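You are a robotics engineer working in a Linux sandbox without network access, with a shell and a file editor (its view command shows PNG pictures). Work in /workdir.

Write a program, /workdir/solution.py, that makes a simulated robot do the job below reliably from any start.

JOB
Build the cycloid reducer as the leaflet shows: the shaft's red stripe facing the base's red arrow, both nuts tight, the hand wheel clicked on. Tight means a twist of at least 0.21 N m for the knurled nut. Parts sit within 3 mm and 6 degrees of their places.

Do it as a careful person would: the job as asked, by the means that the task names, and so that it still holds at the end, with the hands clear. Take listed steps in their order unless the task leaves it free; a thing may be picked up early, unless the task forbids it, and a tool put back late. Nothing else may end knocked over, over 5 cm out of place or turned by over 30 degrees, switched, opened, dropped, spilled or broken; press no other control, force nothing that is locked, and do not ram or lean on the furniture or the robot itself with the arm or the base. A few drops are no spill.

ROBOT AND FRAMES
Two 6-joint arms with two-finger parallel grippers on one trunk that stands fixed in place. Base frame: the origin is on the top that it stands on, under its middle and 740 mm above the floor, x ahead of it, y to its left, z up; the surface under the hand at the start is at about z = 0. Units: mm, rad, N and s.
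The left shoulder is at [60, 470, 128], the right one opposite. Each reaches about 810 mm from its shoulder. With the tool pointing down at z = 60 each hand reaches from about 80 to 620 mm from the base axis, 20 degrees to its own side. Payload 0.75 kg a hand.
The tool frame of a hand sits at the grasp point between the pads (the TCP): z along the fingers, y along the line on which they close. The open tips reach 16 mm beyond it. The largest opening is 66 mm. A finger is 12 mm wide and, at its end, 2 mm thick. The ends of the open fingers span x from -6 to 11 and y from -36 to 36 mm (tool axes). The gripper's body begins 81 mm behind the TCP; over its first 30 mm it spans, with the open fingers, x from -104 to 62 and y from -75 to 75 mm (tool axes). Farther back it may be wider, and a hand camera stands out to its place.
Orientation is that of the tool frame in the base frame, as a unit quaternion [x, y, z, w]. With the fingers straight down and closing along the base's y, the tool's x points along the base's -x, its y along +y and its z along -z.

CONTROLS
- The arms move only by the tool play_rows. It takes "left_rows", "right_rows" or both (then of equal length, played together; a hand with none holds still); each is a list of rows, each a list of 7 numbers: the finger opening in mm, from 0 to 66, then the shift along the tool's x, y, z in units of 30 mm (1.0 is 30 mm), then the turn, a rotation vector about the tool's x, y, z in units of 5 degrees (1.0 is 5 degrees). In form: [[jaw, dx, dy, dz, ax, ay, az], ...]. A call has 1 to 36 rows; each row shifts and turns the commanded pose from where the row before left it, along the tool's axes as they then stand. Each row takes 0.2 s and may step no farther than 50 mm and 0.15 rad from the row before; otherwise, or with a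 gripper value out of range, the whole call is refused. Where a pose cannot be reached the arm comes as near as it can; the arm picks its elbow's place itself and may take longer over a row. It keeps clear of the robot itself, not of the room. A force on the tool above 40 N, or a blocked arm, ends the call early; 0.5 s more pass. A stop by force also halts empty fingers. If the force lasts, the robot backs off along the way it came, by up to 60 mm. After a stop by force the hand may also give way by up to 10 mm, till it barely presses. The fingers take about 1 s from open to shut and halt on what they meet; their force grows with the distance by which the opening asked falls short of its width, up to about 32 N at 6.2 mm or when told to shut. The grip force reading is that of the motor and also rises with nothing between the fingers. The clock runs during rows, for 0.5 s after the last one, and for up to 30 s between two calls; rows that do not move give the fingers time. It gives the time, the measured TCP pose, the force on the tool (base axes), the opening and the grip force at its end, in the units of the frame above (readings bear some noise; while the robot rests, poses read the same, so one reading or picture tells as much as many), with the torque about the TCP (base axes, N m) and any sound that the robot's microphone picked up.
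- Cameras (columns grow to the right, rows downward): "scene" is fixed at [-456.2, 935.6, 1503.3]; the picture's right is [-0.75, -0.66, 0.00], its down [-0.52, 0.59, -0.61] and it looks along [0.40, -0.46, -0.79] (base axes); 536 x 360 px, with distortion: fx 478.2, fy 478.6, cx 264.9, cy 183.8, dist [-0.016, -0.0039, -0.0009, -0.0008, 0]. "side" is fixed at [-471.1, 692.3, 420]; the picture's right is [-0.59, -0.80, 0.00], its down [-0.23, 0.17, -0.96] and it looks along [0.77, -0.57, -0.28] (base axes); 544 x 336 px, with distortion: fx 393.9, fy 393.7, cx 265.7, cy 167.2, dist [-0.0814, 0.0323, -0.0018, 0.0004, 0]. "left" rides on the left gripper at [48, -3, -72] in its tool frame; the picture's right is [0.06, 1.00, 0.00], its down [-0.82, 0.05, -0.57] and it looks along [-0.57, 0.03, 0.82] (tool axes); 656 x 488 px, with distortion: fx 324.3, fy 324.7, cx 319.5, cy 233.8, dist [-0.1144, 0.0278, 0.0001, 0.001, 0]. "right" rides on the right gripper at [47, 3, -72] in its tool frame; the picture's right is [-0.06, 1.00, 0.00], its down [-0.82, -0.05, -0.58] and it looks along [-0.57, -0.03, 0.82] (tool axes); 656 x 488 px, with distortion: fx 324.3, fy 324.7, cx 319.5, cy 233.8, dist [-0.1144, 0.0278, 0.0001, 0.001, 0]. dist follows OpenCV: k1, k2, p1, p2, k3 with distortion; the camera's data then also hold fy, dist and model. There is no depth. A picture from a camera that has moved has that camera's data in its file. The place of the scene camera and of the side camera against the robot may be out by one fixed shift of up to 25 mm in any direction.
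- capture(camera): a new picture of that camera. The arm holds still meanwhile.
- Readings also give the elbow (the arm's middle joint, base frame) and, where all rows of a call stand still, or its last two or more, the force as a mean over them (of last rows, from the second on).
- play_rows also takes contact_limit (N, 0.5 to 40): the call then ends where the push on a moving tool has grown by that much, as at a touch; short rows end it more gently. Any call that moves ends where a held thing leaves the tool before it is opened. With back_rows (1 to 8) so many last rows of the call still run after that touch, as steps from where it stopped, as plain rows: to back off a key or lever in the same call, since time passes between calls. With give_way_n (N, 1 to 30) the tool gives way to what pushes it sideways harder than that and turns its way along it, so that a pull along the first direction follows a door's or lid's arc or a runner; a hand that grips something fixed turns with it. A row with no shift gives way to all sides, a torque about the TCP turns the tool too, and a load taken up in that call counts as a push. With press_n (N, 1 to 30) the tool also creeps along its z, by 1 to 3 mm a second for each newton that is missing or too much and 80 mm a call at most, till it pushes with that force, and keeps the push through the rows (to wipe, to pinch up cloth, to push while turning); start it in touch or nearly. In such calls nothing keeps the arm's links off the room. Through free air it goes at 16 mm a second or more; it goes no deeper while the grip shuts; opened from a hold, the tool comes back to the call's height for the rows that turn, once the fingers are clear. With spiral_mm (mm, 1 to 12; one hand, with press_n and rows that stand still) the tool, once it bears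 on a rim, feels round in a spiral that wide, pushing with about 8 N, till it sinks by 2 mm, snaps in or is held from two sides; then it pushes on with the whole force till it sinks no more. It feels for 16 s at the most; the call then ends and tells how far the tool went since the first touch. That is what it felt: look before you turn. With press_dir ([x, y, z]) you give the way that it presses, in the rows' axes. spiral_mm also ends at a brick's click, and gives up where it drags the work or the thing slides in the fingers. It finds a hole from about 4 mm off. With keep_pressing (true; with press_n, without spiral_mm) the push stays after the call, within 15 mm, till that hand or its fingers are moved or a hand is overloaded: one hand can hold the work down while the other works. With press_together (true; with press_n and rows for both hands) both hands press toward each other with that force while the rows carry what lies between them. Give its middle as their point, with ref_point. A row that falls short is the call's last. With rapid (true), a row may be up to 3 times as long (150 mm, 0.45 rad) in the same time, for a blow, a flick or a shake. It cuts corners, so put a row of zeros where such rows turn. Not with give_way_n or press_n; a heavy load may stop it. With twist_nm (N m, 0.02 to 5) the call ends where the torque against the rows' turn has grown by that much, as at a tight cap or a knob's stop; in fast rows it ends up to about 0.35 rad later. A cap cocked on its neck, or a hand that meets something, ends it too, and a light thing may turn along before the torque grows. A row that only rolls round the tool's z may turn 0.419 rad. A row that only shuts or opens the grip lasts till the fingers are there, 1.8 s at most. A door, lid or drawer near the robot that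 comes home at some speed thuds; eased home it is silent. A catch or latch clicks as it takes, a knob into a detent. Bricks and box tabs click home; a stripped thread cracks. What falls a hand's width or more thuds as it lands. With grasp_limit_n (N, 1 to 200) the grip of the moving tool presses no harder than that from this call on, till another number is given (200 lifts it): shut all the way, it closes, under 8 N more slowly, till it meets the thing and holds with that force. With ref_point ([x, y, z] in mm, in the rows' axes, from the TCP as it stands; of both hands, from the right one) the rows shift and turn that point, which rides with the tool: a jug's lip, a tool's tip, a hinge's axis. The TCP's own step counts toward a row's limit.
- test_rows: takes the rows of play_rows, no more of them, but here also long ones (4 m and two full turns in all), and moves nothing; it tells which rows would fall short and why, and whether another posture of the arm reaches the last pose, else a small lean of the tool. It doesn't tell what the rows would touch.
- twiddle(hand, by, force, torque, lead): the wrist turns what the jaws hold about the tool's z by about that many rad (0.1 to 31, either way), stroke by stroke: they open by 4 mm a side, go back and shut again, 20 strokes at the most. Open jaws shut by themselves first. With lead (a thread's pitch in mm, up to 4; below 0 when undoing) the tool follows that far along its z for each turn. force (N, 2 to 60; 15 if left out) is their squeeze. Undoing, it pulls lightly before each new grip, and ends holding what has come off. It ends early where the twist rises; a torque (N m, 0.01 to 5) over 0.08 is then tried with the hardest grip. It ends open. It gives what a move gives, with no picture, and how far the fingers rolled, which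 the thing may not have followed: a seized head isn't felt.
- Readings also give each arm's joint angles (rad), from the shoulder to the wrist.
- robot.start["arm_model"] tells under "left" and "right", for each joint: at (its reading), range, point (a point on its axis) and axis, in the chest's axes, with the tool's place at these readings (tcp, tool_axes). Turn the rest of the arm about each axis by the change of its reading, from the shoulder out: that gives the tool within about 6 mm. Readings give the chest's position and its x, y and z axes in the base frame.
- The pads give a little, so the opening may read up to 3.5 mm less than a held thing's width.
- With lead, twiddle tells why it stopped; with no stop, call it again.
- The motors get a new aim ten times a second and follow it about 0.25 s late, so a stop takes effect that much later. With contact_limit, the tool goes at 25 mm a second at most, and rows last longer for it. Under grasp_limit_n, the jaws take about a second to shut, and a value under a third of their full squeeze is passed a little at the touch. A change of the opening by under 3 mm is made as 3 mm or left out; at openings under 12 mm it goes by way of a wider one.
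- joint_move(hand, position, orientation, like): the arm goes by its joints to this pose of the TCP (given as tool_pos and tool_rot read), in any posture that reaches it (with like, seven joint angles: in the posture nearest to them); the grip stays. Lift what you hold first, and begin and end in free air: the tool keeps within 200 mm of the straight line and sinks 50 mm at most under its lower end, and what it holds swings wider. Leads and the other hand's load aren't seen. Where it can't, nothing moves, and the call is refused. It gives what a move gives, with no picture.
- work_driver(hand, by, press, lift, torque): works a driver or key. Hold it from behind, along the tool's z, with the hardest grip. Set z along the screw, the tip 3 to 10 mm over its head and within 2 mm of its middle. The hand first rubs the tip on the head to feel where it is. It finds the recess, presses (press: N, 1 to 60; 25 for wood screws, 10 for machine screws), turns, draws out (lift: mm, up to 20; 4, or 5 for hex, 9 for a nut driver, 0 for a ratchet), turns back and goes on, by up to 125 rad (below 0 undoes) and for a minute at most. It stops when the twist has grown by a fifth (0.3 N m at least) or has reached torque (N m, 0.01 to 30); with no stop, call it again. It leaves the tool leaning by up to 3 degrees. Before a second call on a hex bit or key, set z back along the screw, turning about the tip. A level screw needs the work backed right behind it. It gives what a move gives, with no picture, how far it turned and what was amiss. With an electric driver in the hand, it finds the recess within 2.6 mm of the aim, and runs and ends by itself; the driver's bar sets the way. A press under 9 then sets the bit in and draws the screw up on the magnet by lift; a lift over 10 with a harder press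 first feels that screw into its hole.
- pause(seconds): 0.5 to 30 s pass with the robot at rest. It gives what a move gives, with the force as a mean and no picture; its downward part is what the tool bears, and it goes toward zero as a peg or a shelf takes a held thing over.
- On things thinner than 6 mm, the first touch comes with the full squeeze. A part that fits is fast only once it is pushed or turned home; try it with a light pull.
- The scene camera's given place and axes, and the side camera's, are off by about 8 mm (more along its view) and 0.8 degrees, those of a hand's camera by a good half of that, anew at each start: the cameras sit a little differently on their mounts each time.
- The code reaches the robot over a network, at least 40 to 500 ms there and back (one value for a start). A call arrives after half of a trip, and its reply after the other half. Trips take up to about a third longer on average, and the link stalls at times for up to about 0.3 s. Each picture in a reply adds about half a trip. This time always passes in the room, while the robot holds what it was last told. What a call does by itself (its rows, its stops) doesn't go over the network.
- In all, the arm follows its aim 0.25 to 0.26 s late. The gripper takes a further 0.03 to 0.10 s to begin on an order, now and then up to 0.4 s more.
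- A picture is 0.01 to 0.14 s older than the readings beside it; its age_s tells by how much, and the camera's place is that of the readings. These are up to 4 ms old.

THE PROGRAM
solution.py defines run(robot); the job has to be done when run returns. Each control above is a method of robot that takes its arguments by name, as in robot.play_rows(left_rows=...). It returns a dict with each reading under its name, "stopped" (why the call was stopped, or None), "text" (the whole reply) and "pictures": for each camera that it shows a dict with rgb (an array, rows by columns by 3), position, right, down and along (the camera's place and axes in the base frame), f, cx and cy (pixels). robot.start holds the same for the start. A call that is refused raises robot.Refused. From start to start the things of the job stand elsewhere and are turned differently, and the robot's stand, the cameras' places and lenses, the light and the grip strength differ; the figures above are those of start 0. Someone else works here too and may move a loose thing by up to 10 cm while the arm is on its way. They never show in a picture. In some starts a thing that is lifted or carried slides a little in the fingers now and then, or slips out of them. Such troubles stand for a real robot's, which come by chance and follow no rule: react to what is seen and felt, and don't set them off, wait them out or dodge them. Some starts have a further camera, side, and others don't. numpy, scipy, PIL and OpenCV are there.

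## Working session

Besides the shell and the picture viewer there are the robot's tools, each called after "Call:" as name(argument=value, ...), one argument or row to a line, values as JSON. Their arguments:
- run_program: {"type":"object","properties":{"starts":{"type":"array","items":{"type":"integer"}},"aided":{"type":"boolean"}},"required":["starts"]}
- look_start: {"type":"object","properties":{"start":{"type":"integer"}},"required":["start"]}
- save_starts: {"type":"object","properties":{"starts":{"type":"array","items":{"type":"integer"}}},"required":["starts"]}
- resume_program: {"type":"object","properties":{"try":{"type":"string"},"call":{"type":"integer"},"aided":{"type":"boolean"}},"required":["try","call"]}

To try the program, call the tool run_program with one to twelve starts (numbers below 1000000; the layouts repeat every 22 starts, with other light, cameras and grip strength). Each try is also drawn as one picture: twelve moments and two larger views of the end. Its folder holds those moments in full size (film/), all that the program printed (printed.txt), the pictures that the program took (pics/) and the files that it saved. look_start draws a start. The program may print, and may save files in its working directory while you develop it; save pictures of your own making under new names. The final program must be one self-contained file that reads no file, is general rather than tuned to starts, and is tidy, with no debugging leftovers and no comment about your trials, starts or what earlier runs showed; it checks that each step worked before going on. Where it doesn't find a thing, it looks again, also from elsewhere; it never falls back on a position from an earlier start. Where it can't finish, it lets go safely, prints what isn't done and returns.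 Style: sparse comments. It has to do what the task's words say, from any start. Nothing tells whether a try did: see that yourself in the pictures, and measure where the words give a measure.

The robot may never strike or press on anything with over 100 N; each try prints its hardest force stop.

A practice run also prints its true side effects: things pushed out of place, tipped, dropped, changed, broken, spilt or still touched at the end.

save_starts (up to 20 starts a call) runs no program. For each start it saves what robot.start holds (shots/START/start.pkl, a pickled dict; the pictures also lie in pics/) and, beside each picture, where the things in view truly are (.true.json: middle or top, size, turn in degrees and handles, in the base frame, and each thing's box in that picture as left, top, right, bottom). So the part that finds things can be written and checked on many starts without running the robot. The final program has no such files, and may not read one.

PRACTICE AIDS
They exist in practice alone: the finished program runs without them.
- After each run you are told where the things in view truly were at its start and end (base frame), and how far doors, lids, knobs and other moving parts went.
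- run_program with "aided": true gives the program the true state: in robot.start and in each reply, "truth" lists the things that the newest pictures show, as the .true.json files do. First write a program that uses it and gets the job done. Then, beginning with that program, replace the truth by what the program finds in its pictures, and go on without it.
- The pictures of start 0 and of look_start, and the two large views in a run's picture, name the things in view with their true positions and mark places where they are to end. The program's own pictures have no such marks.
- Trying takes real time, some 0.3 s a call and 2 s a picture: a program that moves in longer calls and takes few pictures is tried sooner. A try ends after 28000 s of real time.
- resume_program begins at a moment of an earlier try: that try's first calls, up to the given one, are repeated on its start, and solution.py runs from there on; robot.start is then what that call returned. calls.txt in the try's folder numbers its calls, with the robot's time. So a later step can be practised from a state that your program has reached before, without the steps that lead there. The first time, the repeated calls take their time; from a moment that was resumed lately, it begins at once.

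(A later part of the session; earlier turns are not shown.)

View /workdir/tmp/m.png

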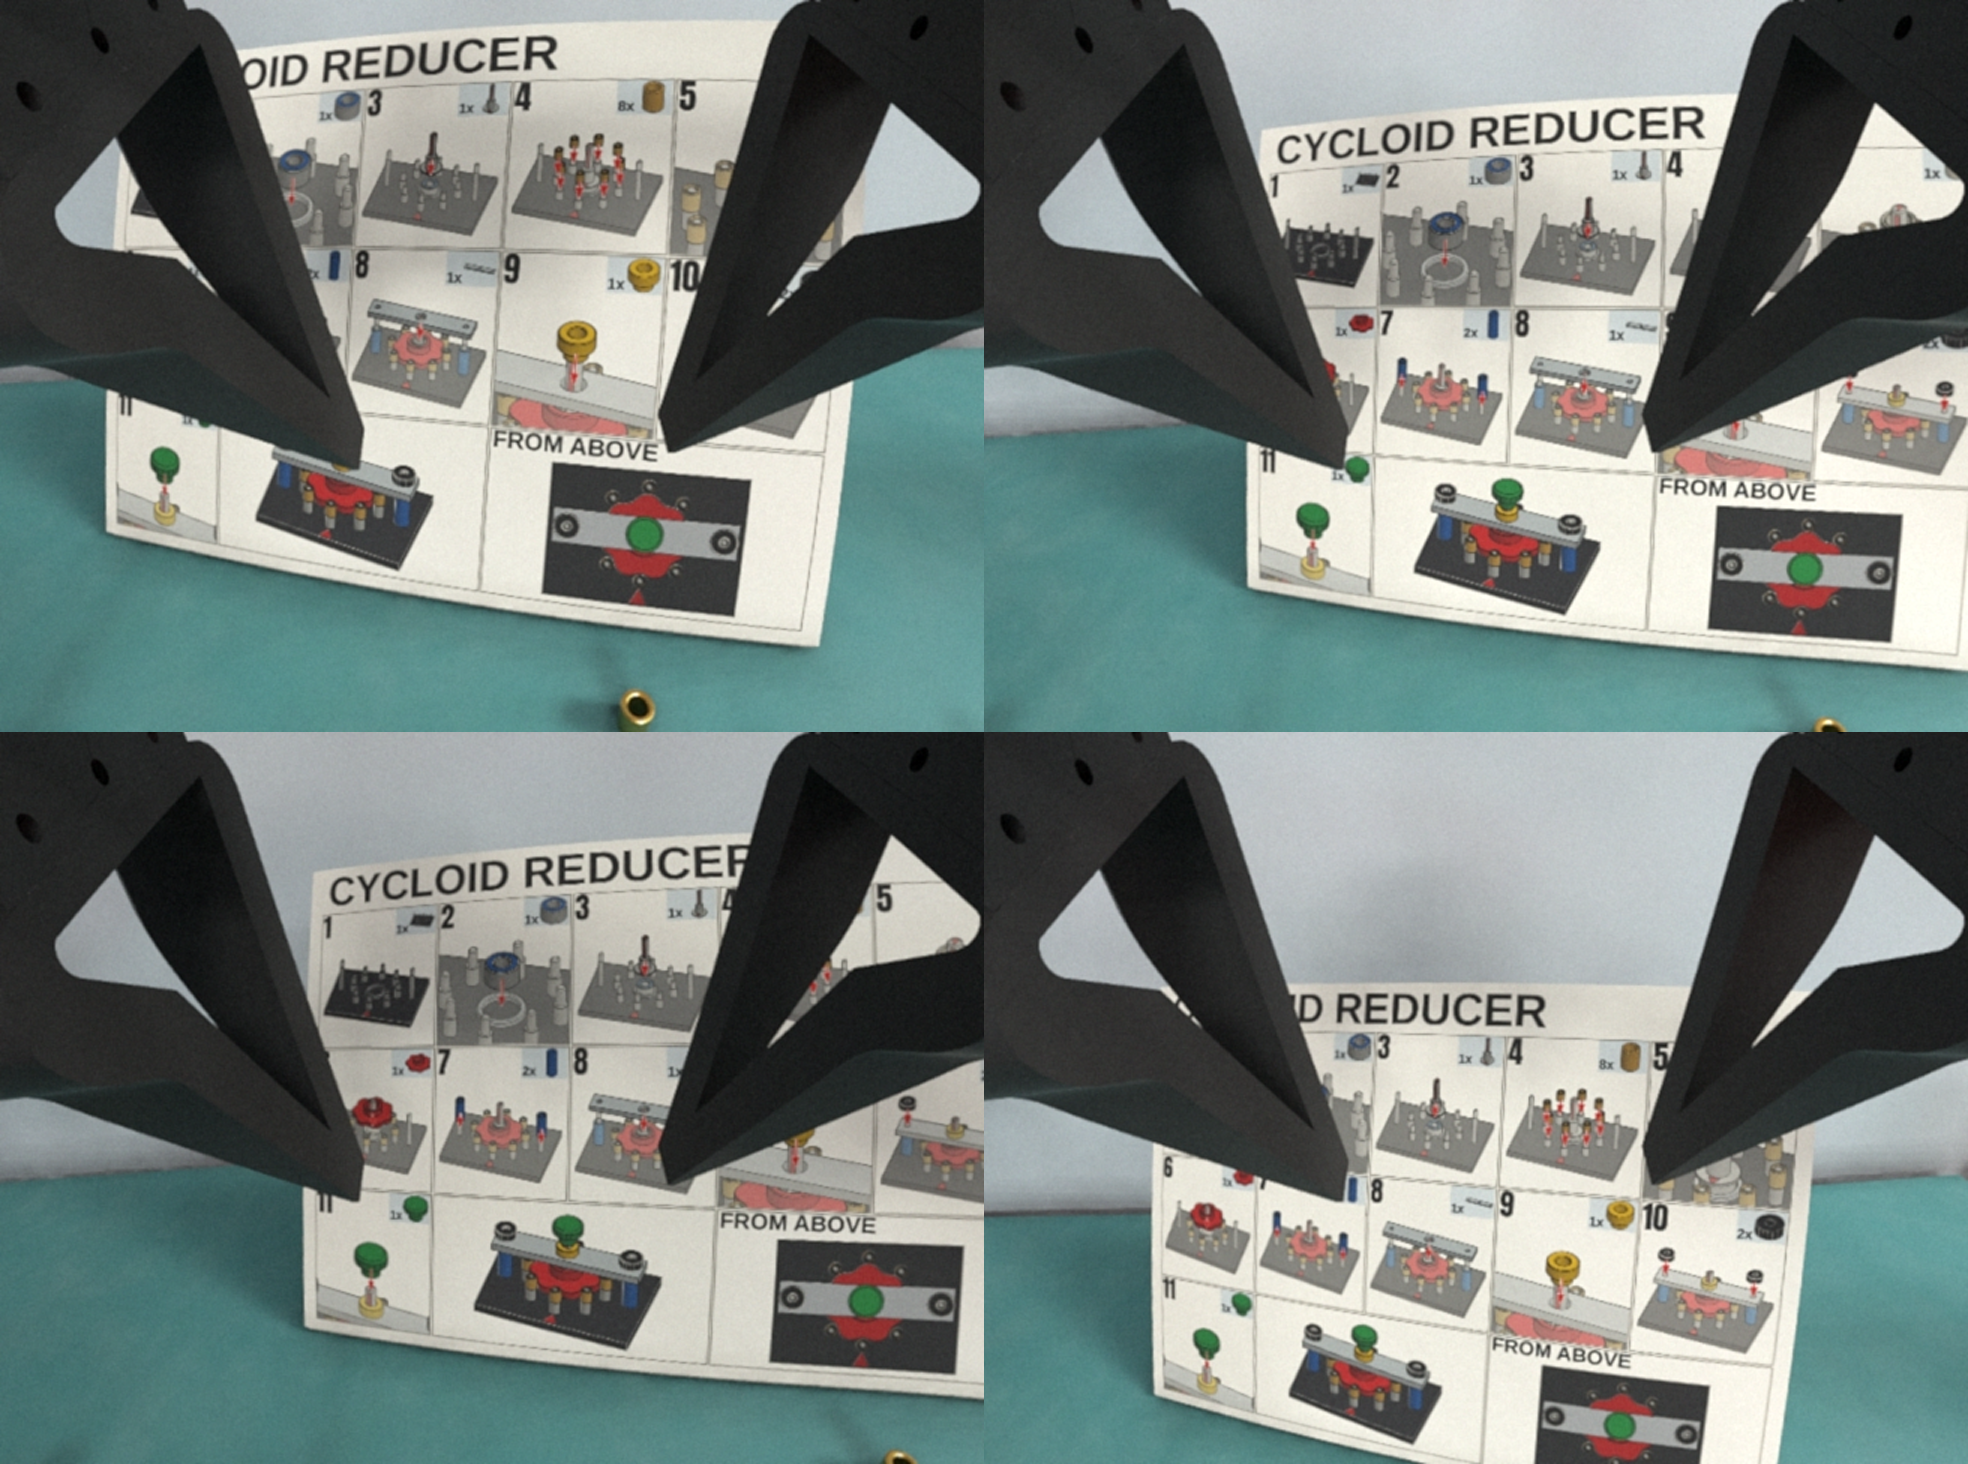

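```bash
cd /workdir; mkdir -p dev; cat > dev/lib0.py <<'EOF'
import numpy as np, os, pickle
from scipy.spatial.transform import Rotation as Rot

def down(yaw=0., tilt=0.):
    return Rot.from_euler('z',yaw,degrees=True)*Rot.from_euler('y',-tilt,degrees=True)*Rot.from_quat([0,1,0,0])

class Kin:
    J=[0,1,3,4,5,6]
    def __init__(s,start,hand):
        m=start['arm_model'][hand]
        s.o=np.array(start['chest position'])
        s.o=np.array([0,0,128.])
        s.at=np.array(m['at'])[s.J]
        s.ax=np.array(m['axis'])[s.J]; s.ax/=np.linalg.norm(s.ax,axis=1)[:,None]
        s.pt=np.array(m['point'])[s.J]+s.o
        s.rng=np.array(m['range'])[s.J]
        s.p0=np.array(m['tcp'])+s.o
        s.R0=Rot.from_matrix(np.array(m['tool_axes']).T).as_matrix()
    def fk(s,q,jac=False):
        R=np.eye(3); t=np.zeros(3); A=[];P=[]
        for i in range(6):
            A.append(R@s.ax[i]);P.append(R@s.pt[i]+t)
            Ri=Rot.from_rotvec(s.ax[i]*(q[i]-s.at[i])).as_matrix()
            t=t+R@(s.pt[i]-Ri@s.pt[i]); R=R@Ri
        p=R@s.p0+t; R=R@s.R0
        if not jac: return p,R
        A=np.array(A);P=np.array(P)
        return p,R,np.vstack([np.cross(A,p-P).T,A.T]),A,P
    def ik(s,p,R,q):
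        q=np.array(q,float)
        for _ in range(50):
            p1,R1,J,_,_=s.fk(q,True)
            e=np.r_[p-p1,Rot.from_matrix(R@R1.T).as_rotvec()]
            W=np.r_[1,1,1,200,200,200]
            d=np.linalg.solve((J*W[:,None]).T@(J*W[:,None])+1*np.eye(6),(J*W[:,None]).T@(e*W))
            q+=d*min(1,0.4/max(1e-9,abs(d).max()))
            if abs(d).max()<1e-6: break
        return q

class Bot:
    def __init__(s,robot):
        s.robot=robot; s.r=robot.start; s.log=[]
        s.cmd={h:s.meas(h) for h in('left','right')}
        s.jaw={h:min(66,s.r[h+'_finger_gap']) for h in('left','right')}
        s.n=0
    def meas(s,h):
        return np.array(s.r[h+'_tool_pos']),Rot.from_quat(s.r[h+'_tool_rot'])
    def q(s,h): return np.array(s.r[h+'_joint angles'])[Kin.J]
    def rows(s,h,poses,jaw=None):
        p0,R0=s.cmd[h]; rows=[]
        if jaw is not None: s.jaw[h]=jaw
        for p,R in poses:
            rows.append([float(x) for x in [s.jaw[h],*(R0.inv().apply(p-p0)/30),*(np.degrees((R0.inv()*R).as_rotvec())/5)]])
            p0,R0=p,R
        s.cmd[h]=(p0,R0)
        return rows
    def play(s,h,poses,jaw=None,tag='',**kw):
        rows=s.rows(h,poses,jaw)
        for i in range(0,len(rows),36):
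            r=s.r=s.robot.play_rows(**{h+'_rows':rows[i:i+36]},**kw)
        p,R=s.cmd[h]; p1,R1=s.meas(h)
        print(tag,h,'t',r['time_s'],'cmd',p.round(1),'err',(p1-p).round(1),np.degrees((R1*R.inv()).as_rotvec()).round(2),'F',r[h+'_force'],'gap',r[h+'_finger_gap'],r['stopped'] or '')
        s.log.append(dict(kind='move',hand=h,tag=tag,cmd=(p.copy(),R.as_matrix()),r={k:v for k,v in r.items() if k not in('pictures',)}))
        return r
    def path(s,h,p,R,step=30,p0=None,R0=None):
        if p0 is None: p0,R0=s.cmd[h]
        p=np.array(p,float); dv=(R0.inv()*R).as_rotvec()
        n=int(max(np.linalg.norm(p-p0)/step,np.linalg.norm(dv)/0.14))+1
        return [(p0+(p-p0)*i/n,R0*Rot.from_rotvec(dv*i/n)) for i in range(1,n+1)]
    def go(s,h,p,R=None,jaw=None,rest=2,step=30,tag='',**kw):
        if R is None: R=s.cmd[h][1]
        P=s.path(h,p,R,step)
        return s.play(h,P+[P[-1]]*rest,jaw,tag,**kw)
    def shot(s,h,tag=''):
        r=s.robot.capture(camera=h)
        s.log.append(dict(kind='shot',hand=h,tag=tag,pic=r['pictures'][h],truth=r.get('truth'),r={k:v for k,v in s.r.items() if k not in('pictures',)}))
        return r['pictures'][h]
    def save(s):
        pickle.dump(dict(start=s.robot.start,log=s.log),open('log.pkl','wb'))
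EOF
cat > solution.py <<'EOF'
import sys; sys.path.insert(0,'/workdir/dev')
from lib0 import *
def run(robot):
    b=Bot(robot)
    h='left'
    b.go(h,[250,100,200],down())
    for ax in range(3):
        e=np.eye(3)[ax]
        for d in [0,2,2,2,2,2,2,2,2,-2,-2,-2,-2,-2,-2,-2,-2,-2,-2,0]:
            b.go(h,b.cmd[h][0]+e*d,tag=f'ax{ax} {d}')
    r=robot.pause(seconds=5); print(r['left_tool_pos'])
    for p in [[250,100,150],[250,100,200],[300,100,200],[250,100,200],[250,150,200],[250,100,200],[250,50,200],[250,100,200],[200,100,200],[250,100,200],[250,100,250],[250,100,200]]:
        b.go(h,p)
        b.go(h,p)
    b.save()
EOF
```

```text
(no output)
```

Call:
run_program(
  starts=[8],
)

```text
start 8: the program ran to its end; ended at 112 s after 86 calls; force stops 0; side effects: none; picture: runs/005_start8/film.png
truly, at the start (base frame, mm): reducer base middle [179.0, 25.0, 44.0], turned -90.0 degrees; ball bearing middle [346.0, 49.0, 9.0], turned -28.0 degrees; cam shaft middle [360.0, 118.0, 44.0], turned 70.0 degrees; brass roller middle [64.0, -77.0, 9.0], turned -128.0 degrees; brass roller middle [132.0, -207.0, 9.0], turned -129.0 degrees; brass roller middle [324.0, -13.0, 9.0], turned -60.0 degrees; brass roller middle [407.0, -141.0, 9.0], turned 12.0 degrees; brass roller middle [123.0, -250.0, 9.0], turned -80.0 degrees; brass roller middle [186.0, -269.0, 9.0], turned -120.0 degrees; brass roller middle [362.0, -291.0, 9.0], turned 86.0 degrees; brass roller middle [233.0, -156.0, 9.0], turned -92.0 degrees; cam bush middle [129.0, 259.0, 12.0], turned 57.0 degrees; lobed disc middle [237.0, 369.0, 12.0], turned 9.0 degrees; spacer tube middle [190.0, 166.0, 24.0], turned -60.0 degrees; spacer tube middle [-44.0, 144.0, 24.0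], turned 135.0 degrees; bridge bar middle [290.0, -210.0, 17.0], turned -90.0 degrees
truly, at the end (base frame, mm): reducer base middle [179.0, 25.0, 44.0], turned -90.0 degrees; ball bearing middle [346.0, 49.0, 9.0], turned -28.0 degrees; cam shaft middle [360.0, 118.0, 44.0], turned 70.0 degrees; brass roller middle [64.0, -77.0, 9.0], turned -128.0 degrees; brass roller middle [132.0, -207.0, 9.0], turned -129.0 degrees; brass roller middle [324.0, -13.0, 9.0], turned -60.0 degrees; brass roller middle [407.0, -141.0, 9.0], turned 12.0 degrees; brass roller middle [123.0, -250.0, 9.0], turned -80.0 degrees; brass roller middle [186.0, -269.0, 9.0], turned -120.0 degrees; brass roller middle [362.0, -291.0, 9.0], turned 86.0 degrees; brass roller middle [233.0, -156.0, 9.0], turned -92.0 degrees; cam bush middle [129.0, 259.0, 12.0], turned 57.0 degrees; lobed disc middle [237.0, 369.0, 12.0], turned 9.0 degrees; spacer tube middle [190.0, 166.0, 24.0], turned -60.0 degrees; spacer tube middle [-44.0, 144.0, 24.0], turned 135.0 degrees; bridge bar middle [290.0, -210.0, 17.0], turned -90.0 degrees
cmd [250. 100. 150.] err [ 0.9 -0.1  6.3] [-0.46 -0.46 -0.23] F [1.4, -3.7, 7.0] gap 66.0 
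 left t 83.2 cmd [250. 100. 150.] err [0.9 0.1 5.9] [-0.34 -0.46 -0.23] F [1.0, -3.0, 6.8] gap 66.0 
 left t 84.6 cmd [250. 100. 200.] err [ 0.9  0.2 -4.6] [ 0.8   0.11 -0.23] F [-5.0, 9.1, -8.6] gap 66.0 
 left t 85.8 cmd [250. 100. 200.] err [ 1.   0.1 -4.2] [ 0.8   0.11 -0.23] F [-5.1, 7.3, -8.3] gap 66.0 
 left t 87.2 cmd [300. 100. 200.] err [-1.2  0.   1.3] [ 0.23 -0.23 -0.23] F [-10.6, 16.0, -9.4] gap 66.0 
 left t 88.4 cmd [300. 100. 200.] err [-1.  -0.2  1.5] [ 0.23 -0.23 -0.23] F [-10.2, 14.2, -7.8] gap 66.0 
 left t 89.8 cmd [250. 100. 200.] err [ 4.  -4.  -7.7] [1.26 0.34 0.  ] F [10.3, -16.7, 5.6] gap 66.0 
 left t 91.0 cmd [250. 100. 200.] err [ 3.8 -3.9 -7.7] [1.26 0.34 0.  ] F [9.2, -16.6, 4.6] gap 66.0 
 left t 92.4 cmd [250. 150. 200.] err [ 1.7 -4.8 -4.6] [0.92 0.23 0.11] F [7.5, -14.4, 4.4] gap 66.0 
 left t 93.6 cmd [250. 150. 200.] err [ 1.7 -4.6 -4.7] [0.92 0.23 0.11] F [7.0, -13.9, 3.5] gap 66.0 
 left t 95.0 cmd [250. 100. 200.] err [-0.5  1.7  2.4] [-0.11 -0.34  0.  ] F [-6.5, 15.5, -8.3] gap 66.0 
 left t 96.2 cmd [250. 100. 200.] err [-0.5  1.4  2.6] [-0.11 -0.34  0.  ] F [-6.7, 14.1, -7.2] gap 66.0 
 left t 97.7 cmd [250.  50. 200.] err [-0.7  0.2  0.8] [ 0.11 -0.23  0.  ] F [-7.7, 20.2, -8.8] gap 66.0 
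 left t 98.9 cmd [250.  50. 200.] err [-0.7  0.   0.9] [ 0.   -0.23  0.  ] F [-4.7, 14.4, -5.9] gap 66.0 
 left t 100.3 cmd [250. 100. 200.] err [-0.7 -3.  -8.2] [1.15 0.34 0.11] F [8.6, -17.6, 5.0] gap 66.0 
 left t 101.5 cmd [250. 100. 200.] err [-0.7 -2.7 -8.2] [1.15 0.34 0.11] F [7.8, -16.2, 4.1] gap 66.0 
 left t 103.0 cmd [200. 100. 200.] err [ 1.4 -1.8 -7.4] [1.15 0.23 0.  ] F [7.6, -17.0, 5.8] gap 66.0 
 left t 104.2 cmd [200. 100. 200.] err [ 1.3 -1.6 -7.5] [1.15 0.23 0.  ] F [7.6, -15.1, 4.4] gap 66.0 
 left t 105.6 cmd [250. 100. 200.] err [-2.2  2.   2.3] [-0.11 -0.34  0.11] F [-8.8, 15.5, -8.2] gap 66.0 
 left t 106.8 cmd [250. 100. 200.] err [-2.1  1.8  2.6] [-0.11 -0.34  0.11] F [-8.3, 14.0, -7.5] gap 66.0 
 left t 108.2 cmd [250. 100. 250.] err [-2.   1.7  1.5] [ 0.   -0.34  0.11] F [-8.1, 16.6, -10.6] gap 66.0 
 left t 109.4 cmd [250. 100. 250.] err [-1.8  1.5  1.7] [ 0.   -0.34  0.11] F [-7.7, 15.3, -9.7] gap 66.0 
 left t 110.8 cmd [250. 100. 200.] err [-0.5 -0.8  3.2] [-0.11 -0.34  0.11] F [4.5, -7.4, 7.2] gap 66.0 
 left t 112.0 cmd [250. 100. 200.] err [-0.6 -0.7  2.8] [ 0.   -0.34  0.11] F [3.1, -6.2, 6.3] gap 66.0
```

```bash
cd /workdir; cat runs/005*/printed.txt | cut -c1-200
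```

```text
 left t 2.0 cmd [250. 100. 200.] err [0.3 0.3 5.9] [-0.46 -0.34 -0.34] F [2.3, -3.0, 6.8] gap 66.0 
ax0 0 left t 3.4 cmd [250. 100. 200.] err [0.1 0.4 5.4] [-0.46 -0.34 -0.34] F [1.8, -2.1, 7.2] gap 66.0 
ax0 2 left t 4.6 cmd [252. 100. 200.] err [-1.8  0.4  4. ] [-0.23 -0.34 -0.34] F [-3.5, 6.0, -0.4] gap 66.0 
ax0 2 left t 5.8 cmd [254. 100. 200.] err [-2.2  0.7  1.8] [ 0.11 -0.23 -0.23] F [-5.6, 11.0, -4.2] gap 66.0 
ax0 2 left t 7.0 cmd [256. 100. 200.] err [-2.7  0.9  0.6] [ 0.23 -0.11 -0.23] F [-8.4, 14.2, -7.4] gap 66.0 
ax0 2 left t 8.2 cmd [258. 100. 200.] err [-2.2 -0.3  1.6] [ 0.11 -0.23 -0.23] F [-7.9, 13.1, -6.0] gap 66.0 
ax0 2 left t 9.4 cmd [260. 100. 200.] err [-1.9  0.2  1.7] [ 0.11 -0.23 -0.23] F [-8.8, 14.9, -8.8] gap 66.0 
ax0 2 left t 10.6 cmd [262. 100. 200.] err [-1.9  0.6  2. ] [ 0.11 -0.23 -0.23] F [-8.8, 15.0, -7.8] gap 66.0 
ax0 2 left t 11.8 cmd [264. 100. 200.] err [-2.4  0.7  2. ] [ 0.11 -0.23 -0.23] F [-9.1, 14.1, -8.7] gap 66.0 
ax0 2 left t 13.1 cmd [266. 100. 200.] err [-1.8  0.4  1.8] [ 0.11 -0.23 -0.23] F [-9.3, 12.0, -7.1] gap 66.0 
ax0 -2 left t 14.3 cmd [264. 100. 200.] err [0.2 0.3 1.9] [ 0.11 -0.23 -0.23] F [-1.5, 3.4, -1.0] gap 66.0 
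ax0 -2 left t 15.5 cmd [262. 100. 200.] err [ 1.2 -0.3  1.8] [ 0.11 -0.23 -0.34] F [3.4, -3.3, 4.6] gap 66.0 
ax0 -2 left t 16.7 cmd [260. 100. 200.] err [ 1.5 -1.   1.3] [ 0.23 -0.11 -0.34] F [5.9, -9.2, 6.3] gap 66.0 
ax0 -2 left t 17.9 cmd [258. 100. 200.] err [ 1.7 -1.3  0.2] [ 0.34 -0.11 -0.34] F [4.7, -7.7, 7.1] gap 66.0 
ax0 -2 left t 19.1 cmd [256. 100. 200.] err [ 1.7 -1.2 -1.5] [ 0.46  0.   -0.34] F [7.0, -10.5, 4.6] gap 66.0 
ax0 -2 left t 20.5 cmd [254. 100. 200.] err [ 1.7 -1.7 -2.4] [ 0.69  0.11 -0.34] F [6.9, -10.0, 5.3] gap 66.0 
ax0 -2 left t 21.7 cmd [252. 100. 200.] err [ 2.2 -1.9 -3.2] [ 0.8   0.23 -0.34] F [8.0, -13.0, 5.7] gap 66.0 
ax0 -2 left t 22.9 cmd [250. 100. 200.] err [ 1.7 -2.  -5.1] [ 1.03  0.34 -0.34] F [8.2, -15.1, 6.0] gap 66.0 
ax0 -2 left t 24.1 cmd [248. 100. 200.] err [ 2.7 -2.7 -5. ] [ 1.03  0.34 -0.34] F [8.7, -14.7, 6.3] gap 66.0 
ax0 -2 left t 25.3 cmd [246. 100. 200.] err [ 1.3 -2.4 -6.7] [ 1.26  0.46 -0.34] F [9.5, -17.9, 5.5] gap 66.0 
ax0 0 left t 26.5 cmd [246. 100. 200.] err [ 1.1 -2.2 -6.7] [ 1.26  0.46 -0.34] F [8.7, -14.4, 4.6] gap 66.0 
ax1 0 left t 27.8 cmd [246. 100. 200.] err [ 1.  -2.1 -6.7] [ 1.26  0.46 -0.34] F [7.6, -14.2, 4.7] gap 66.0 
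ax1 2 left t 28.9 cmd [246. 102. 200.] err [ 0.3 -2.5 -7.1] [ 1.26  0.46 -0.34] F [8.5, -18.0, 6.3] gap 66.0 
ax1 2 left t 30.2 cmd [246. 104. 200.] err [-0.7 -2.9 -6.8] [ 1.26  0.46 -0.34] F [7.5, -17.4, 6.0] gap 66.0 
ax1 2 left t 31.4 cmd [246. 106. 200.] err [-0.1 -2.9 -7.3] [ 1.26  0.46 -0.23] F [8.0, -18.2, 5.7] gap 66.0 
ax1 2 left t 32.6 cmd [246. 108. 200.] err [ 0.4 -3.2 -6.7] [ 1.15  0.46 -0.23] F [7.0, -17.7, 5.4] gap 66.0 
ax1 2 left t 33.8 cmd [246. 110. 200.] err [-0.1 -3.2 -6.6] [ 1.26  0.34 -0.23] F [7.6, -17.2, 5.8] gap 66.0 
ax1 2 left t 35.0 cmd [246. 112. 200.] err [-0.3 -3.3 -6.4] [ 1.26  0.34 -0.23] F [9.0, -16.2, 6.7] gap 66.0 
ax1 2 left t 36.2 cmd [246. 114. 200.] err [ 0.2 -3.2 -6.1] [ 1.26  0.46 -0.23] F [7.4, -17.9, 5.6] gap 66.0 
ax1 2 left t 37.4 cmd [246. 116. 200.] err [ 0.  -2.9 -6.6] [ 1.26  0.46 -0.23] F [7.2, -16.9, 5.8] gap 66.0 
ax1 -2 left t 38.6 cmd [246. 114. 200.] err [ 0.1 -0.7 -6.5] [ 1.26  0.46 -0.23] F [4.6, -9.6, 1.3] gap 66.0 
ax1 -2 left t 39.9 cmd [246. 112. 200.] err [ 0.1  1.2 -6.2] [ 1.26  0.34 -0.23] F [0.4, 0.2, -4.3] gap 66.0 
ax1 -2 left t 41.1 cmd [246. 110. 200.] err [-0.3  2.1 -5.3] [ 0.92  0.23 -0.23] F [-2.6, 7.4, -7.1] gap 66.0 
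ax1 -2 left t 42.3 cmd [246. 108. 200.] err [ 0.1  1.3 -1.6] [ 0.46 -0.11 -0.34] F [-6.2, 12.4, -8.7] gap 66.0 
ax1 -2 left t 43.5 cmd [246. 106. 200.] err [0.4 1.9 1.5] [ 0.11 -0.23 -0.34] F [-7.0, 15.0, -7.5] gap 66.0 
ax1 -2 left t 44.7 cmd [246. 104. 200.] err [-0.3  2.1  1.5] [ 0.11 -0.23 -0.34] F [-5.9, 15.5, -7.9] gap 66.0 
ax1 -2 left t 45.9 cmd [246. 102. 200.] err [0.4 1.9 1.2] [ 0.11 -0.23 -0.34] F [-6.6, 15.4, -8.7] gap 66.0 
ax1 -2 left t 47.1 cmd [246. 100. 200.] err [0.1 1.9 1.8] [ 0.11 -0.23 -0.34] F [-7.8, 15.4, -9.0] gap 66.0 
ax1 -2 left t 48.3 cmd [246.  98. 200.] err [-0.6  1.7  1.3] [ 0.11 -0.23 -0.34] F [-7.6, 15.6, -8.3] gap 66.0 
ax1 -2 left t 49.5 cmd [246.  96. 200.] err [-0.3  1.9  1.2] [ 0.11 -0.23 -0.34] F [-6.6, 15.9, -8.8] gap 66.0 
ax1 0 left t 50.7 cmd [246.  96. 200.] err [-0.3  1.6  1.5] [ 0.11 -0.23 -0.34] F [-6.0, 14.8, -7.3] gap 66.0 
ax2 0 left t 51.9 cmd [246.  96. 200.] err [-0.3  1.4  1.7] [ 0.11 -0.34 -0.34] F [-4.8, 12.9, -5.5] gap 66.0 
ax2 2 left t 53.1 cmd [246.  96. 202.] err [-0.5  1.6  0.5] [ 0.23 -0.23 -0.34] F [-6.2, 15.9, -8.4] gap 66.0 
ax2 2 left t 54.4 cmd [246.  96. 204.] err [-0.7  1.6  0.8] [ 0.23 -0.23 -0.34] F [-7.3, 14.8, -7.8] gap 66.0 
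ax2 2 left t 55.6 cmd [246.  96. 206.] err [-0.6  1.4  1.5] [ 0.23 -0.23 -0.34] F [-6.3, 15.3, -8.4] gap 66.0 
ax2 2 left t 56.8 cmd [246.  96. 208.] err [-0.3  0.9  1. ] [ 0.11 -0.23 -0.34] F [-7.1, 15.4, -9.1] gap 66.0 
ax2 2 left t 58.0 cmd [246.  96. 210.] err [-0.6  1.3  0.3] [ 0.34 -0.23 -0.34] F [-6.6, 14.3, -9.0] gap 66.0 
ax2 2 left t 59.2 cmd [246.  96. 212.] err [-0.6  1.2  0.3] [ 0.23 -0.23 -0.34] F [-7.5, 16.2, -8.2] gap 66.0 
ax2 2 left t 60.4 cmd [246.  96. 214.] err [-0.6  1.   0.9] [ 0.23 -0.23 -0.34] F [-7.2, 15.3, -9.5] gap 66.0 
ax2 2 left t 61.6 cmd [246.  96. 216.] err [-0.9  1.3 -0.8] [ 0.34 -0.23 -0.34] F [-5.3, 12.9, -7.6] gap 66.0 
ax2 -2 left t 62.8 cmd [246.  96. 214.] err [-1.   1.   1.4] [ 0.34 -0.23 -0.34] F [-3.3, 6.9, -2.7] gap 66.0 
ax2 -2 left t 64.0 cmd [246.  96. 212.] err [-0.7  0.2  3.2] [ 0.11 -0.34 -0.34] F [0.3, -0.7, 3.6] gap 66.0 
ax2 -2 left t 65.2 cmd [246.  96. 210.] err [-0.4 -0.7  4.8] [-0.23 -0.46 -0.34] F [3.1, -4.2, 7.4] gap 66.0 
ax2 -2 left t 66.5 cmd [246.  96. 208.] err [-0.5 -0.7  5. ] [-0.23 -0.46 -0.34] F [2.9, -4.7, 7.5] gap 66.0 
ax2 -2 left t 67.7 cmd [246.  96. 206.] err [-0.4 -1.1  5.6] [-0.23 -0.46 -0.34] F [1.8, -5.4, 6.9] gap 66.0 
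ax2 -2 left t 68.9 cmd [246.  96. 204.] err [-0.2 -0.7  3.8] [-0.11 -0.34 -0.34] F [3.4, -5.0, 8.1] gap 66.0 
ax2 -2 left t 70.1 cmd [246.  96. 202.] err [-0.3 -0.7  4.5] [-0.11 -0.34 -0.23] F [1.9, -6.2, 6.7] gap 66.0 
ax2 -2 left t 71.3 cmd [246.  96. 200.] err [-0.5 -0.4  4.4] [ 0.   -0.34 -0.23] F [2.2, -5.6, 6.8] gap 66.0 
ax2 -2 left t 72.5 cmd [246.  96. 198.] err [-0.3 -0.4  3.7] [-0.11 -0.34 -0.23] F [3.8, -5.4, 7.1] gap 66.0 
ax2 -2 left t 73.7 cmd [246.  96. 196.] err [-0.2 -0.7  4.2] [-0.23 -0.34 -0.23] F [2.1, -5.7, 7.3] gap 66.0 
ax2 0 left t 75.0 cmd [246.  96. 196.] err [-0.3 -0.5  3.8] [-0.11 -0.34 -0.23] F [2.4, -2.9, 6.2] gap 66.0 
[245.6, 95.7, 198.3]
 left t 82.0 cmd [250. 100. 150.] err [ 0.9 -0.1  6.3] [-0.46 -0.46 -0.23] F [1.4, -3.7, 7.0] gap 66.0 
 left t 83.2 cmd [250. 100. 150.] err [0.9 0.1 5.9] [-0.34 -0.46 -0.23] F [1.0, -3.0, 6.8] gap 66.0 
 left t 84.6 cmd [250. 100. 200.] err [ 0.9  0.2 -4.6] [ 0.8   0.11 -0.23] F [-5.0, 9.1, -8.6] gap 66.0 
 left t 85.8 cmd [250. 100. 200.] err [ 1.   0.1 -4.2] [ 0.8   0.11 -0.23] F [-5.1, 7.3, -8.3] gap 66.0 
 left t 87.2 cmd [300. 100. 200.] err [-1.2  0.   1.3] [ 0.23 -0.23 -0.23] F [-10.6, 16.0, -9.4] gap 66.0 
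 left t 88.4 cmd [300. 100. 200.] err [-1.  -0.2  1.5] [ 0.23 -0.23 -0.23] F [-10.2, 14.2, -7.8] gap 66.0 
 left t 89.8 cmd [250. 100. 200.] err [ 4.  -4.  -7.7] [1.26 0.34 0.  ] F [10.3, -16.7, 5.6] gap 66.0 
 left t 91.0 cmd [250. 100. 200.] err [ 3.8 -3.9 -7.7] [1.26 0.34 0.  ] F [9.2, -16.6, 4.6] gap 66.0 
 left t 92.4 cmd [250. 150. 200.] err [ 1.7 -4.8 -4.6] [0.92 0.23 0.11] F [7.5, -14.4, 4.4] gap 66.0 
 left t 93.6 cmd [250. 150. 200.] err [ 1.7 -4.6 -4.7] [0.92 0.23 0.11] F [7.0, -13.9, 3.5] gap 66.0 
 left t 95.0 cmd [250. 100. 200.] err [-0.5  1.7  2.4] [-0.11 -0.34  0.  ] F [-6.5, 15.5, -8.3] gap 66.0 
 left t 96.2 cmd [250. 100. 200.] err [-0.5  1.4  2.6] [-0.11 -0.34  0.  ] F [-6.7, 14.1, -7.2] gap 66.0 
 left t 97.7 cmd [250.  50. 200.] err [-0.7  0.2  0.8] [ 0.11 -0.23  0.  ] F [-7.7, 20.2, -8.8] gap 66.0 
 left t 98.9 cmd [250.  50. 200.] err [-0.7  0.   0.9] [ 0.   -0.23  0.  ] F [-4.7, 14.4, -5.9] gap 66.0 
 left t 100.3 cmd [250. 100. 200.] err [-0.7 -3.  -8.2] [1.15 0.34 0.11] F [8.6, -17.6, 5.0] gap 66.0 
 left t 101.5 cmd [250. 100. 200.] err [-0.7 -2.7 -8.2] [1.15 0.34 0.11] F [7.8, -16.2, 4.1] gap 66.0 
 left t 103.0 cmd [200. 100. 200.] err [ 1.4 -1.8 -7.4] [1.15 0.23 0.  ] F [7.6, -17.0, 5.8] gap 66.0 
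 left t 104.2 cmd [200. 100. 200.] err [ 1.3 -1.6 -7.5] [1.15 0.23 0.  ] F [7.6, -15.1, 4.4] gap 66.0 
 left t 105.6 cmd [250. 100. 200.] err [-2.2  2.   2.3] [-0.11 -0.34  0.11] F [-8.8, 15.5, -8.2] gap 66.0 
 left t 106.8 cmd [250. 100. 200.] err [-2.1  1.8  2.6] [-0.11 -0.34  0.11] F [-8.3, 14.0, -7.5] gap 66.0 
 left t 108.2 cmd [250. 100. 250.] err [-2.   1.7  1.5] [ 0.   -0.34  0.11] F [-8.1, 16.6, -10.6] gap 66.0 
 left t 109.4 cmd [250. 100. 250.] err [-1.8  1.5  1.7] [ 0.   -0.34  0.11] F [-7.7, 15.3, -9.7] gap 66.0 
 left t 110.8 cmd [250. 100. 200.] err [-0.5 -0.8  3.2] [-0.11 -0.34  0.11] F [4.5, -7.4, 7.2] gap 66.0 
 left t 112.0 cmd [250. 100. 200.] err [-0.6 -0.7  2.8] [ 0.   -0.34  0.11] F [3.1, -6.2, 6.3] gap 66.0 
```

```bash
cd /workdir; cat > tmp/a.py <<'EOF'
import sys; sys.path.insert(0,'dev')
from lib0 import *
import glob
import matplotlib; matplotlib.use('Agg'); import matplotlib.pyplot as plt
EOF
python3 tmp/a.py; cat > tmp/a.py <<'EOF'
import sys; sys.path.insert(0,'dev')
from lib0 import *
np.set_printoptions(precision=2,suppress=True,linewidth=200)
d=pickle.load(open('runs/005_start8/log.pkl','rb'))
k=Kin(d['start'],'left')
qc0=None
for i,l in enumerate(d['log']):
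    r=l['r']; q=np.array(r['left_joint angles'])[Kin.J]
    p,R=k.fk(q)
    qm=k.ik(np.array(r['left_tool_pos']),Rot.from_quat(r['left_tool_rot']).as_matrix(),q)
    qc=k.ik(*l['cmd'],q)
    _,_,J,_,_=k.fk(q,True)
    tau=J[:3].T@np.array(r['left_mean force'])/1000+J[3:].T@np.array(r['left_wrist_torque'])
    if i%2==0 or i>60 and i%2==0: print(i,l['tag'],'dqc',1000*(qc-qc0) if qc0 is not None else '','e',(1000*(qm-qc)).round(1),'tau',tau[:3],'fk',p-r['left_tool_pos'])
    qc0=qc
EOF
python3 tmp/a.py
```

```text
0  dqc  e [-0.2 -7.9 -8.7 -1.7  6.7 -6.1] tau [-0.32 -2.26 -2.55] fk [ 0.18  0.11 -0.03]
2 ax0 2 dqc [-4.27  3.2  -4.44 -0.    1.25 -4.27] e [ 5.1 -9.  -0.9 -3.5  3.6 -0.8] tau [-0.08 -0.47  1.34] fk [-0.45 -0.39  0.32]
4 ax0 2 dqc [-4.23  3.26 -4.55 -0.    1.29 -4.23] e [ 6.5 -5.4  5.6 -3.6  2.5  2.6] tau [0.26 1.75 5.55] fk [-0.38 -0.24  0.28]
6 ax0 2 dqc [-4.19  3.33 -4.66 -0.    1.34 -4.19] e [ 5.9 -4.   0.  -4.5  3.9  2. ] tau [0.26 1.79 5.71] fk [0.19 0.13 0.21]
8 ax0 2 dqc [-4.15  3.39 -4.77 -0.    1.38 -4.15] e [ 6.3 -6.5  2.5 -4.5  3.8  2.4] tau [0.27 1.77 5.73] fk [ 0.04 -0.4  -0.09]
10 ax0 -2 dqc [ 4.13 -3.42  4.83  0.   -1.41  4.13] e [ 1.4 -0.9 -5.1 -4.5  5.8 -2.5] tau [-0.09  0.05  1.28] fk [-0.22  0.12  0.  ]
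12 ax0 -2 dqc [ 4.17 -3.36  4.72  0.   -1.36  4.17] e [ -0.3   7.3 -14.6  -3.7   9.9  -6.2] tau [-0.19 -1.6  -3.02] fk [0.43 0.77 0.  ]
14 ax0 -2 dqc [ 4.21 -3.29  4.6   0.   -1.31  4.21] e [ -0.4  11.6 -11.3  -3.8   6.7  -6.3] tau [-0.28 -1.49 -4.38] fk [0.39 0.12 0.11]
16 ax0 -2 dqc [ 4.25 -3.23  4.5   0.   -1.27  4.25] e [ -1.2  19.8 -17.   -3.   11.4  -7.1] tau [-0.24 -1.35 -4.9 ] fk [-0.14  0.36 -0.27]
18 ax0 -2 dqc [ 4.29 -3.17  4.39  0.   -1.23  4.28] e [ -1.4  26.5 -20.2  -2.9  12.5  -7.3] tau [-0.37 -0.8  -4.98] fk [-0.38  0.2   0.04]
20 ax0 0 dqc [0. 0. 0. 0. 0. 0.] e [  1.3  25.8 -13.4  -2.8  10.9  -4.5] tau [-0.28 -0.57 -5.08] fk [-0.01 -0.39 -0.21]
22 ax1 2 dqc [-2.18 -6.19  8.53 -0.   -2.34 -2.18] e [  3.4  25.5 -11.5  -2.8   9.3  -2.5] tau [ 0.02 -0.78 -5.51] fk [-0.29  0.05  0.07]
24 ax1 2 dqc [-2.22 -6.14  8.39 -0.   -2.25 -2.22] e [  4.8  26.1 -11.4  -2.8   8.5   0.9] tau [ 0.33 -0.67 -5.46] fk [ 0.15  0.06 -0.22]
26 ax1 2 dqc [-2.26 -6.09  8.25 -0.   -2.16 -2.26] e [  6.1  26.2 -13.5  -4.7   9.7   2.4] tau [ 0.36 -0.71 -5.5 ] fk [-0.25 -0.13  0.26]
28 ax1 2 dqc [-2.3  -6.04  8.12 -0.   -2.08 -2.3 ] e [  4.7  27.1 -16.1  -3.   12.2   0.9] tau [ 0.19 -0.62 -5.44] fk [0.07 0.   0.09]
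30 ax1 -2 dqc [ 2.32  6.02 -8.06  0.    2.03  2.32] e [ 2.1 19.4 -4.4 -3.1  8.1 -1.7] tau [-0.01  0.28 -2.65] fk [-0.44 -0.44 -0.25]
32 ax1 -2 dqc [ 2.28  6.06 -8.19  0.    2.12  2.28] e [ 0.2  5.2 10.8 -3.8  0.1 -3.6] tau [-0.2   2.35  3.76] fk [-0.15  0.1   0.25]
34 ax1 -2 dqc [ 2.24  6.11 -8.32  0.    2.21  2.24] e [-0.8 -5.5  2.4 -4.5  3.  -6.6] tau [-0.28  1.81  5.59] fk [-0.48  0.03  0.31]
36 ax1 -2 dqc [ 2.2   6.16 -8.46  0.    2.3   2.2 ] e [-0.8 -5.4  3.5 -4.5  1.9 -6.6] tau [-0.33  1.9   5.81] fk [0.14 0.12 0.39]
38 ax1 -2 dqc [ 2.16  6.21 -8.6   0.    2.39  2.16] e [ 1.6 -6.4  4.5 -4.5  1.9 -4.2] tau [-0.28  1.76  5.82] fk [ 0.2  -0.25  0.14]
40 ax1 0 dqc [ 0. -0.  0. -0. -0.  0.] e [ 1.1 -5.6  2.8 -4.5  2.8 -4.8] tau [-0.29  1.51  5.23] fk [-0.12  0.04 -0.27]
42 ax2 2 dqc [ 0.   -0.22 -6.36  0.    6.58  0.  ] e [ 1.9 -4.6  4.7 -5.4  1.7 -3.9] tau [-0.16  1.91  5.83] fk [ 0.1  -0.    0.23]
44 ax2 2 dqc [ 0.   -0.13 -6.49  0.    6.62  0.  ] e [ 2.4 -4.2  0.8 -5.4  5.2 -3.6] tau [-0.2   1.91  5.67] fk [-0.47 -0.33 -0.09]
46 ax2 2 dqc [ 0.   -0.03 -6.62  0.    6.65  0.  ] e [ 2.9 -2.5  2.5 -6.3  3.6 -3.1] tau [-0.06  1.84  5.5 ] fk [-0.46 -0.25  0.41]
48 ax2 2 dqc [ 0.    0.06 -6.75  0.    6.69  0.  ] e [ 2.8 -2.8  0.9 -5.4  3.7 -3.3] tau [-0.23  1.89  5.63] fk [-0.47  0.08  0.61]
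50 ax2 -2 dqc [-0.   -0.11  6.82 -0.   -6.71 -0.  ] e [ 4.1 -2.2 -1.7 -6.3  7.4 -2. ] tau [-0.33  0.71  2.79] fk [-0.   -0.06  0.18]
52 ax2 -2 dqc [-0.   -0.01  6.68 -0.   -6.67 -0.  ] e [  4.2  -3.4 -11.3  -5.4   7.5  -1.9] tau [-0.34 -2.21 -2.85] fk [-0.55 -0.36 -0.12]
54 ax2 -2 dqc [-0.    0.08  6.55 -0.   -6.63 -0.  ] e [  4.6  -2.3 -15.4  -5.4  10.6  -1.4] tau [ 0.1  -2.29 -2.94] fk [-0.36 -0.34  0.38]
56 ax2 -2 dqc [-0.    0.17  6.43 -0.   -6.6  -0.  ] e [  3.5  -1.7 -12.6  -4.5   9.9  -0.4] tau [ 0.32 -2.16 -3.17] fk [-0.83  0.    0.08]
58 ax2 -2 dqc [-0.    0.27  6.3  -0.   -6.57 -0.  ] e [ 3.2 -2.8 -8.5 -4.5  6.8 -0.6] tau [-0.17 -2.13 -3.1 ] fk [-0.06  0.03 -0.46]
60 ax2 0 dqc [-0.  0. -0.  0.  0. -0.] e [ 3.3 -2.6 -9.1 -4.5  7.2 -0.5] tau [-0.12 -2.12 -2.83] fk [ 0.1  -0.19 -0.06]
62  dqc [ 0.  0. -0.  0.  0.  0.] e [ 0.1 -8.6 -7.9 -4.4  7.5 -3.1] tau [ 0.32 -2.34 -2.51] fk [-0.19  0.27  0.05]
64  dqc [-0.  0. -0.  0.  0. -0.] e [-0.  11.2 -1.5 -4.6  3.7 -3.8] tau [0.14 2.26 4.  ] fk [-0.29  0.3   0.07]
66  dqc [ 0. -0.  0. -0. -0.  0.] e [ 4.7 -0.5 -4.3 -5.5  6.   0.6] tau [0.31 1.95 5.67] fk [-0.12  0.1  -0.33]
68  dqc [-0.  0. -0.  0.  0. -0.] e [ -1.5  34.9 -23.2  -4.8  10.6  -1.4] tau [-0.24 -0.56 -5.25] fk [-0.05  0.22  0.19]
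70  dqc [-0.  0. -0.  0.  0. -0.] e [  4.8  27.8 -19.1  -4.7   7.2   7.2] tau [ 0.37 -0.32 -4.75] fk [-0.56  0.24 -0.34]
72  dqc [ 0. -0.  0. -0. -0.  0.] e [ 1.7 -8.6  3.2 -4.4  0.9  1.8] tau [-0.16  1.71  5.52] fk [-0.08 -0.32  0.27]
74  dqc [ 0.  0. -0. -0.  0.  0.] e [ 3.  -2.3  0.5 -3.7  0.1  2.8] tau [-0.25  1.51  4.51] fk [ 0.28  0.23 -0.56]
76  dqc [0. 0. 0. 0. 0. 0.] e [ 6.2 22.9 -4.5 -3.7  2.2  8.4] tau [ 0.35 -0.63 -5.28] fk [-0.07 -0.44  0.84]
78  dqc [ 0.  0. -0. -0.  0.  0.] e [ 0.  22.  -4.1 -3.3  2.2  0.3] tau [-0.27 -0.45 -4.99] fk [-0.39 -0.03  0.05]
80  dqc [ 0. -0.  0. -0. -0.  0.] e [  4.7 -12.3   8.4  -4.4  -0.5   6.8] tau [0.3  1.72 5.5 ] fk [ 0.02 -0.51  0.01]
82  dqc [0. 0. 0. 0. 0. 0.] e [ 4.8 -9.3  7.2 -5.4 -0.7  6.1] tau [-0.03  1.83  5.57] fk [-0.43  0.09  0.04]
84  dqc [-0.  0. -0. -0.  0. -0.] e [ 4.6 -1.  -7.9 -5.4  6.2  6.8] tau [-0.16 -1.95 -3.25] fk [-0.35 -0.22  0.16]Traceback (most recent call last):
  File "/workdir/tmp/a.py", line 4, in <module>
    import matplotlib; matplotlib.use('Agg'); import matplotlib.pyplot as plt
    ^^^^^^^^^^^^^^^^^
ModuleNotFoundError: No module named 'matplotlib'
```

```bash
cd /workdir; cat >> dev/lib0.py <<'EOF'

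import cv2
def Kmat(pic): return np.array([[pic['f'],0,pic['cx']],[0,pic.get('fy',pic['f']),pic['cy']],[0,0,1.]])
def camR(pic):
    M=np.array([pic['right'],pic['down'],pic['along']]).T
    u,_,v=np.linalg.svd(M); return u@v
def rays(pic,uv):
    n=cv2.undistortPointsIter(np.array(uv,float).reshape(-1,1,2),Kmat(pic),np.array(pic.get('dist',np.zeros(5))),None,None,(3,30,1e-9)).reshape(-1,2)
    return np.c_[n,np.ones(len(n))]
def backp(pic,uv,z=0):
    d=rays(pic,uv)@camR(pic).T; o=np.array(pic['position'])
    return o+d*((z-o[2])/d[:,2])[:,None]
def projc(pic,X):
    X=np.atleast_2d(X); x=X[:,0]/X[:,2]; y=X[:,1]/X[:,2]; k1,k2,p1,p2,k3=pic['dist']
    r2=x*x+y*y; g=1+r2*(k1+r2*(k2+r2*k3))
    return np.c_[pic['f']*(x*g+2*p1*x*y+p2*(r2+2*x*x))+pic['cx'],pic['fy']*(y*g+p1*(r2+2*y*y)+2*p2*x*y)+pic['cy']]
def proj(pic,P): return projc(pic,(np.atleast_2d(P)-pic['position'])@camR(pic))
EOF
cat > tmp/a.py <<'EOF'
import sys; sys.path.insert(0,'dev')
from lib0 import *
s=pickle.load(open('shots/8/start.pkl','rb'))
p=s['pictures']['scene']
k=536/640
for n,uv in dict(guide=(196,157),wheel=(310,306),block=(235,197),nut1=(428,139),nut2=(514,299),bush=(222,285),bearing=(312,162)).items():
    print(n,backp(p,np.array(uv)*k,15).round())
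EOF
python3 tmp/a.py
```

```text
guide [[415. 274.  15.]]
wheel [[80. 97. 15.]]
block [[317. 207.  15.]]
nut1 [[ 374. -198.   15.]]
nut2 [[  27. -283.   15.]]
bush [[148. 254.  15.]]
bearing [[364.  45.  15.]]
```

```bash
cd /workdir; cat > solution.py <<'EOF'
import sys; sys.path.insert(0,'/workdir/dev')
from lib0 import *
def run(robot):
    b=Bot(robot)
    b.go('right',[250,-300,250],down())
    def tour(h,items):
        for n,x,y,top,yaw in items:
            f=Rot.from_euler('z',yaw,degrees=True).apply([1,0,0])
            P=np.array([x,y,0.])
            b.go(h,P+[0,0,170],down(yaw),tag=n); b.shot(h,n+' high')
            b.go(h,P+[0,0,top+35]+f*-5,down(yaw),tag=n); b.shot(h,n+' low')
            if n not in ('wheel','nut2'):
                b.go(h,P+[0,0,max(top+35,75)]-f*45,down(yaw,30),tag=n); b.shot(h,n+' side')
            b.go(h,P+[0,0,170],down(yaw))
    tour('left',[('guide',397,278,22,0),('shaft',360,118,88,-45),('bearing',346,49,18,-20),('block',299,211,30,0),('disc',237,369,24,0),('bush',129,259,24,-90),('tube',190,166,48,-90),('wheel',62,101,30,-90),('base',179,25,70,-30)])
    b.go('left',[250,350,250],down())
    tour('right',[('nut1',356,-194,15,0),('bar',290,-210,22,0),('roller',233,-156,18,0),('base',179,25,70,0)])
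    b.save()
EOF
```

```text
(no output)
```

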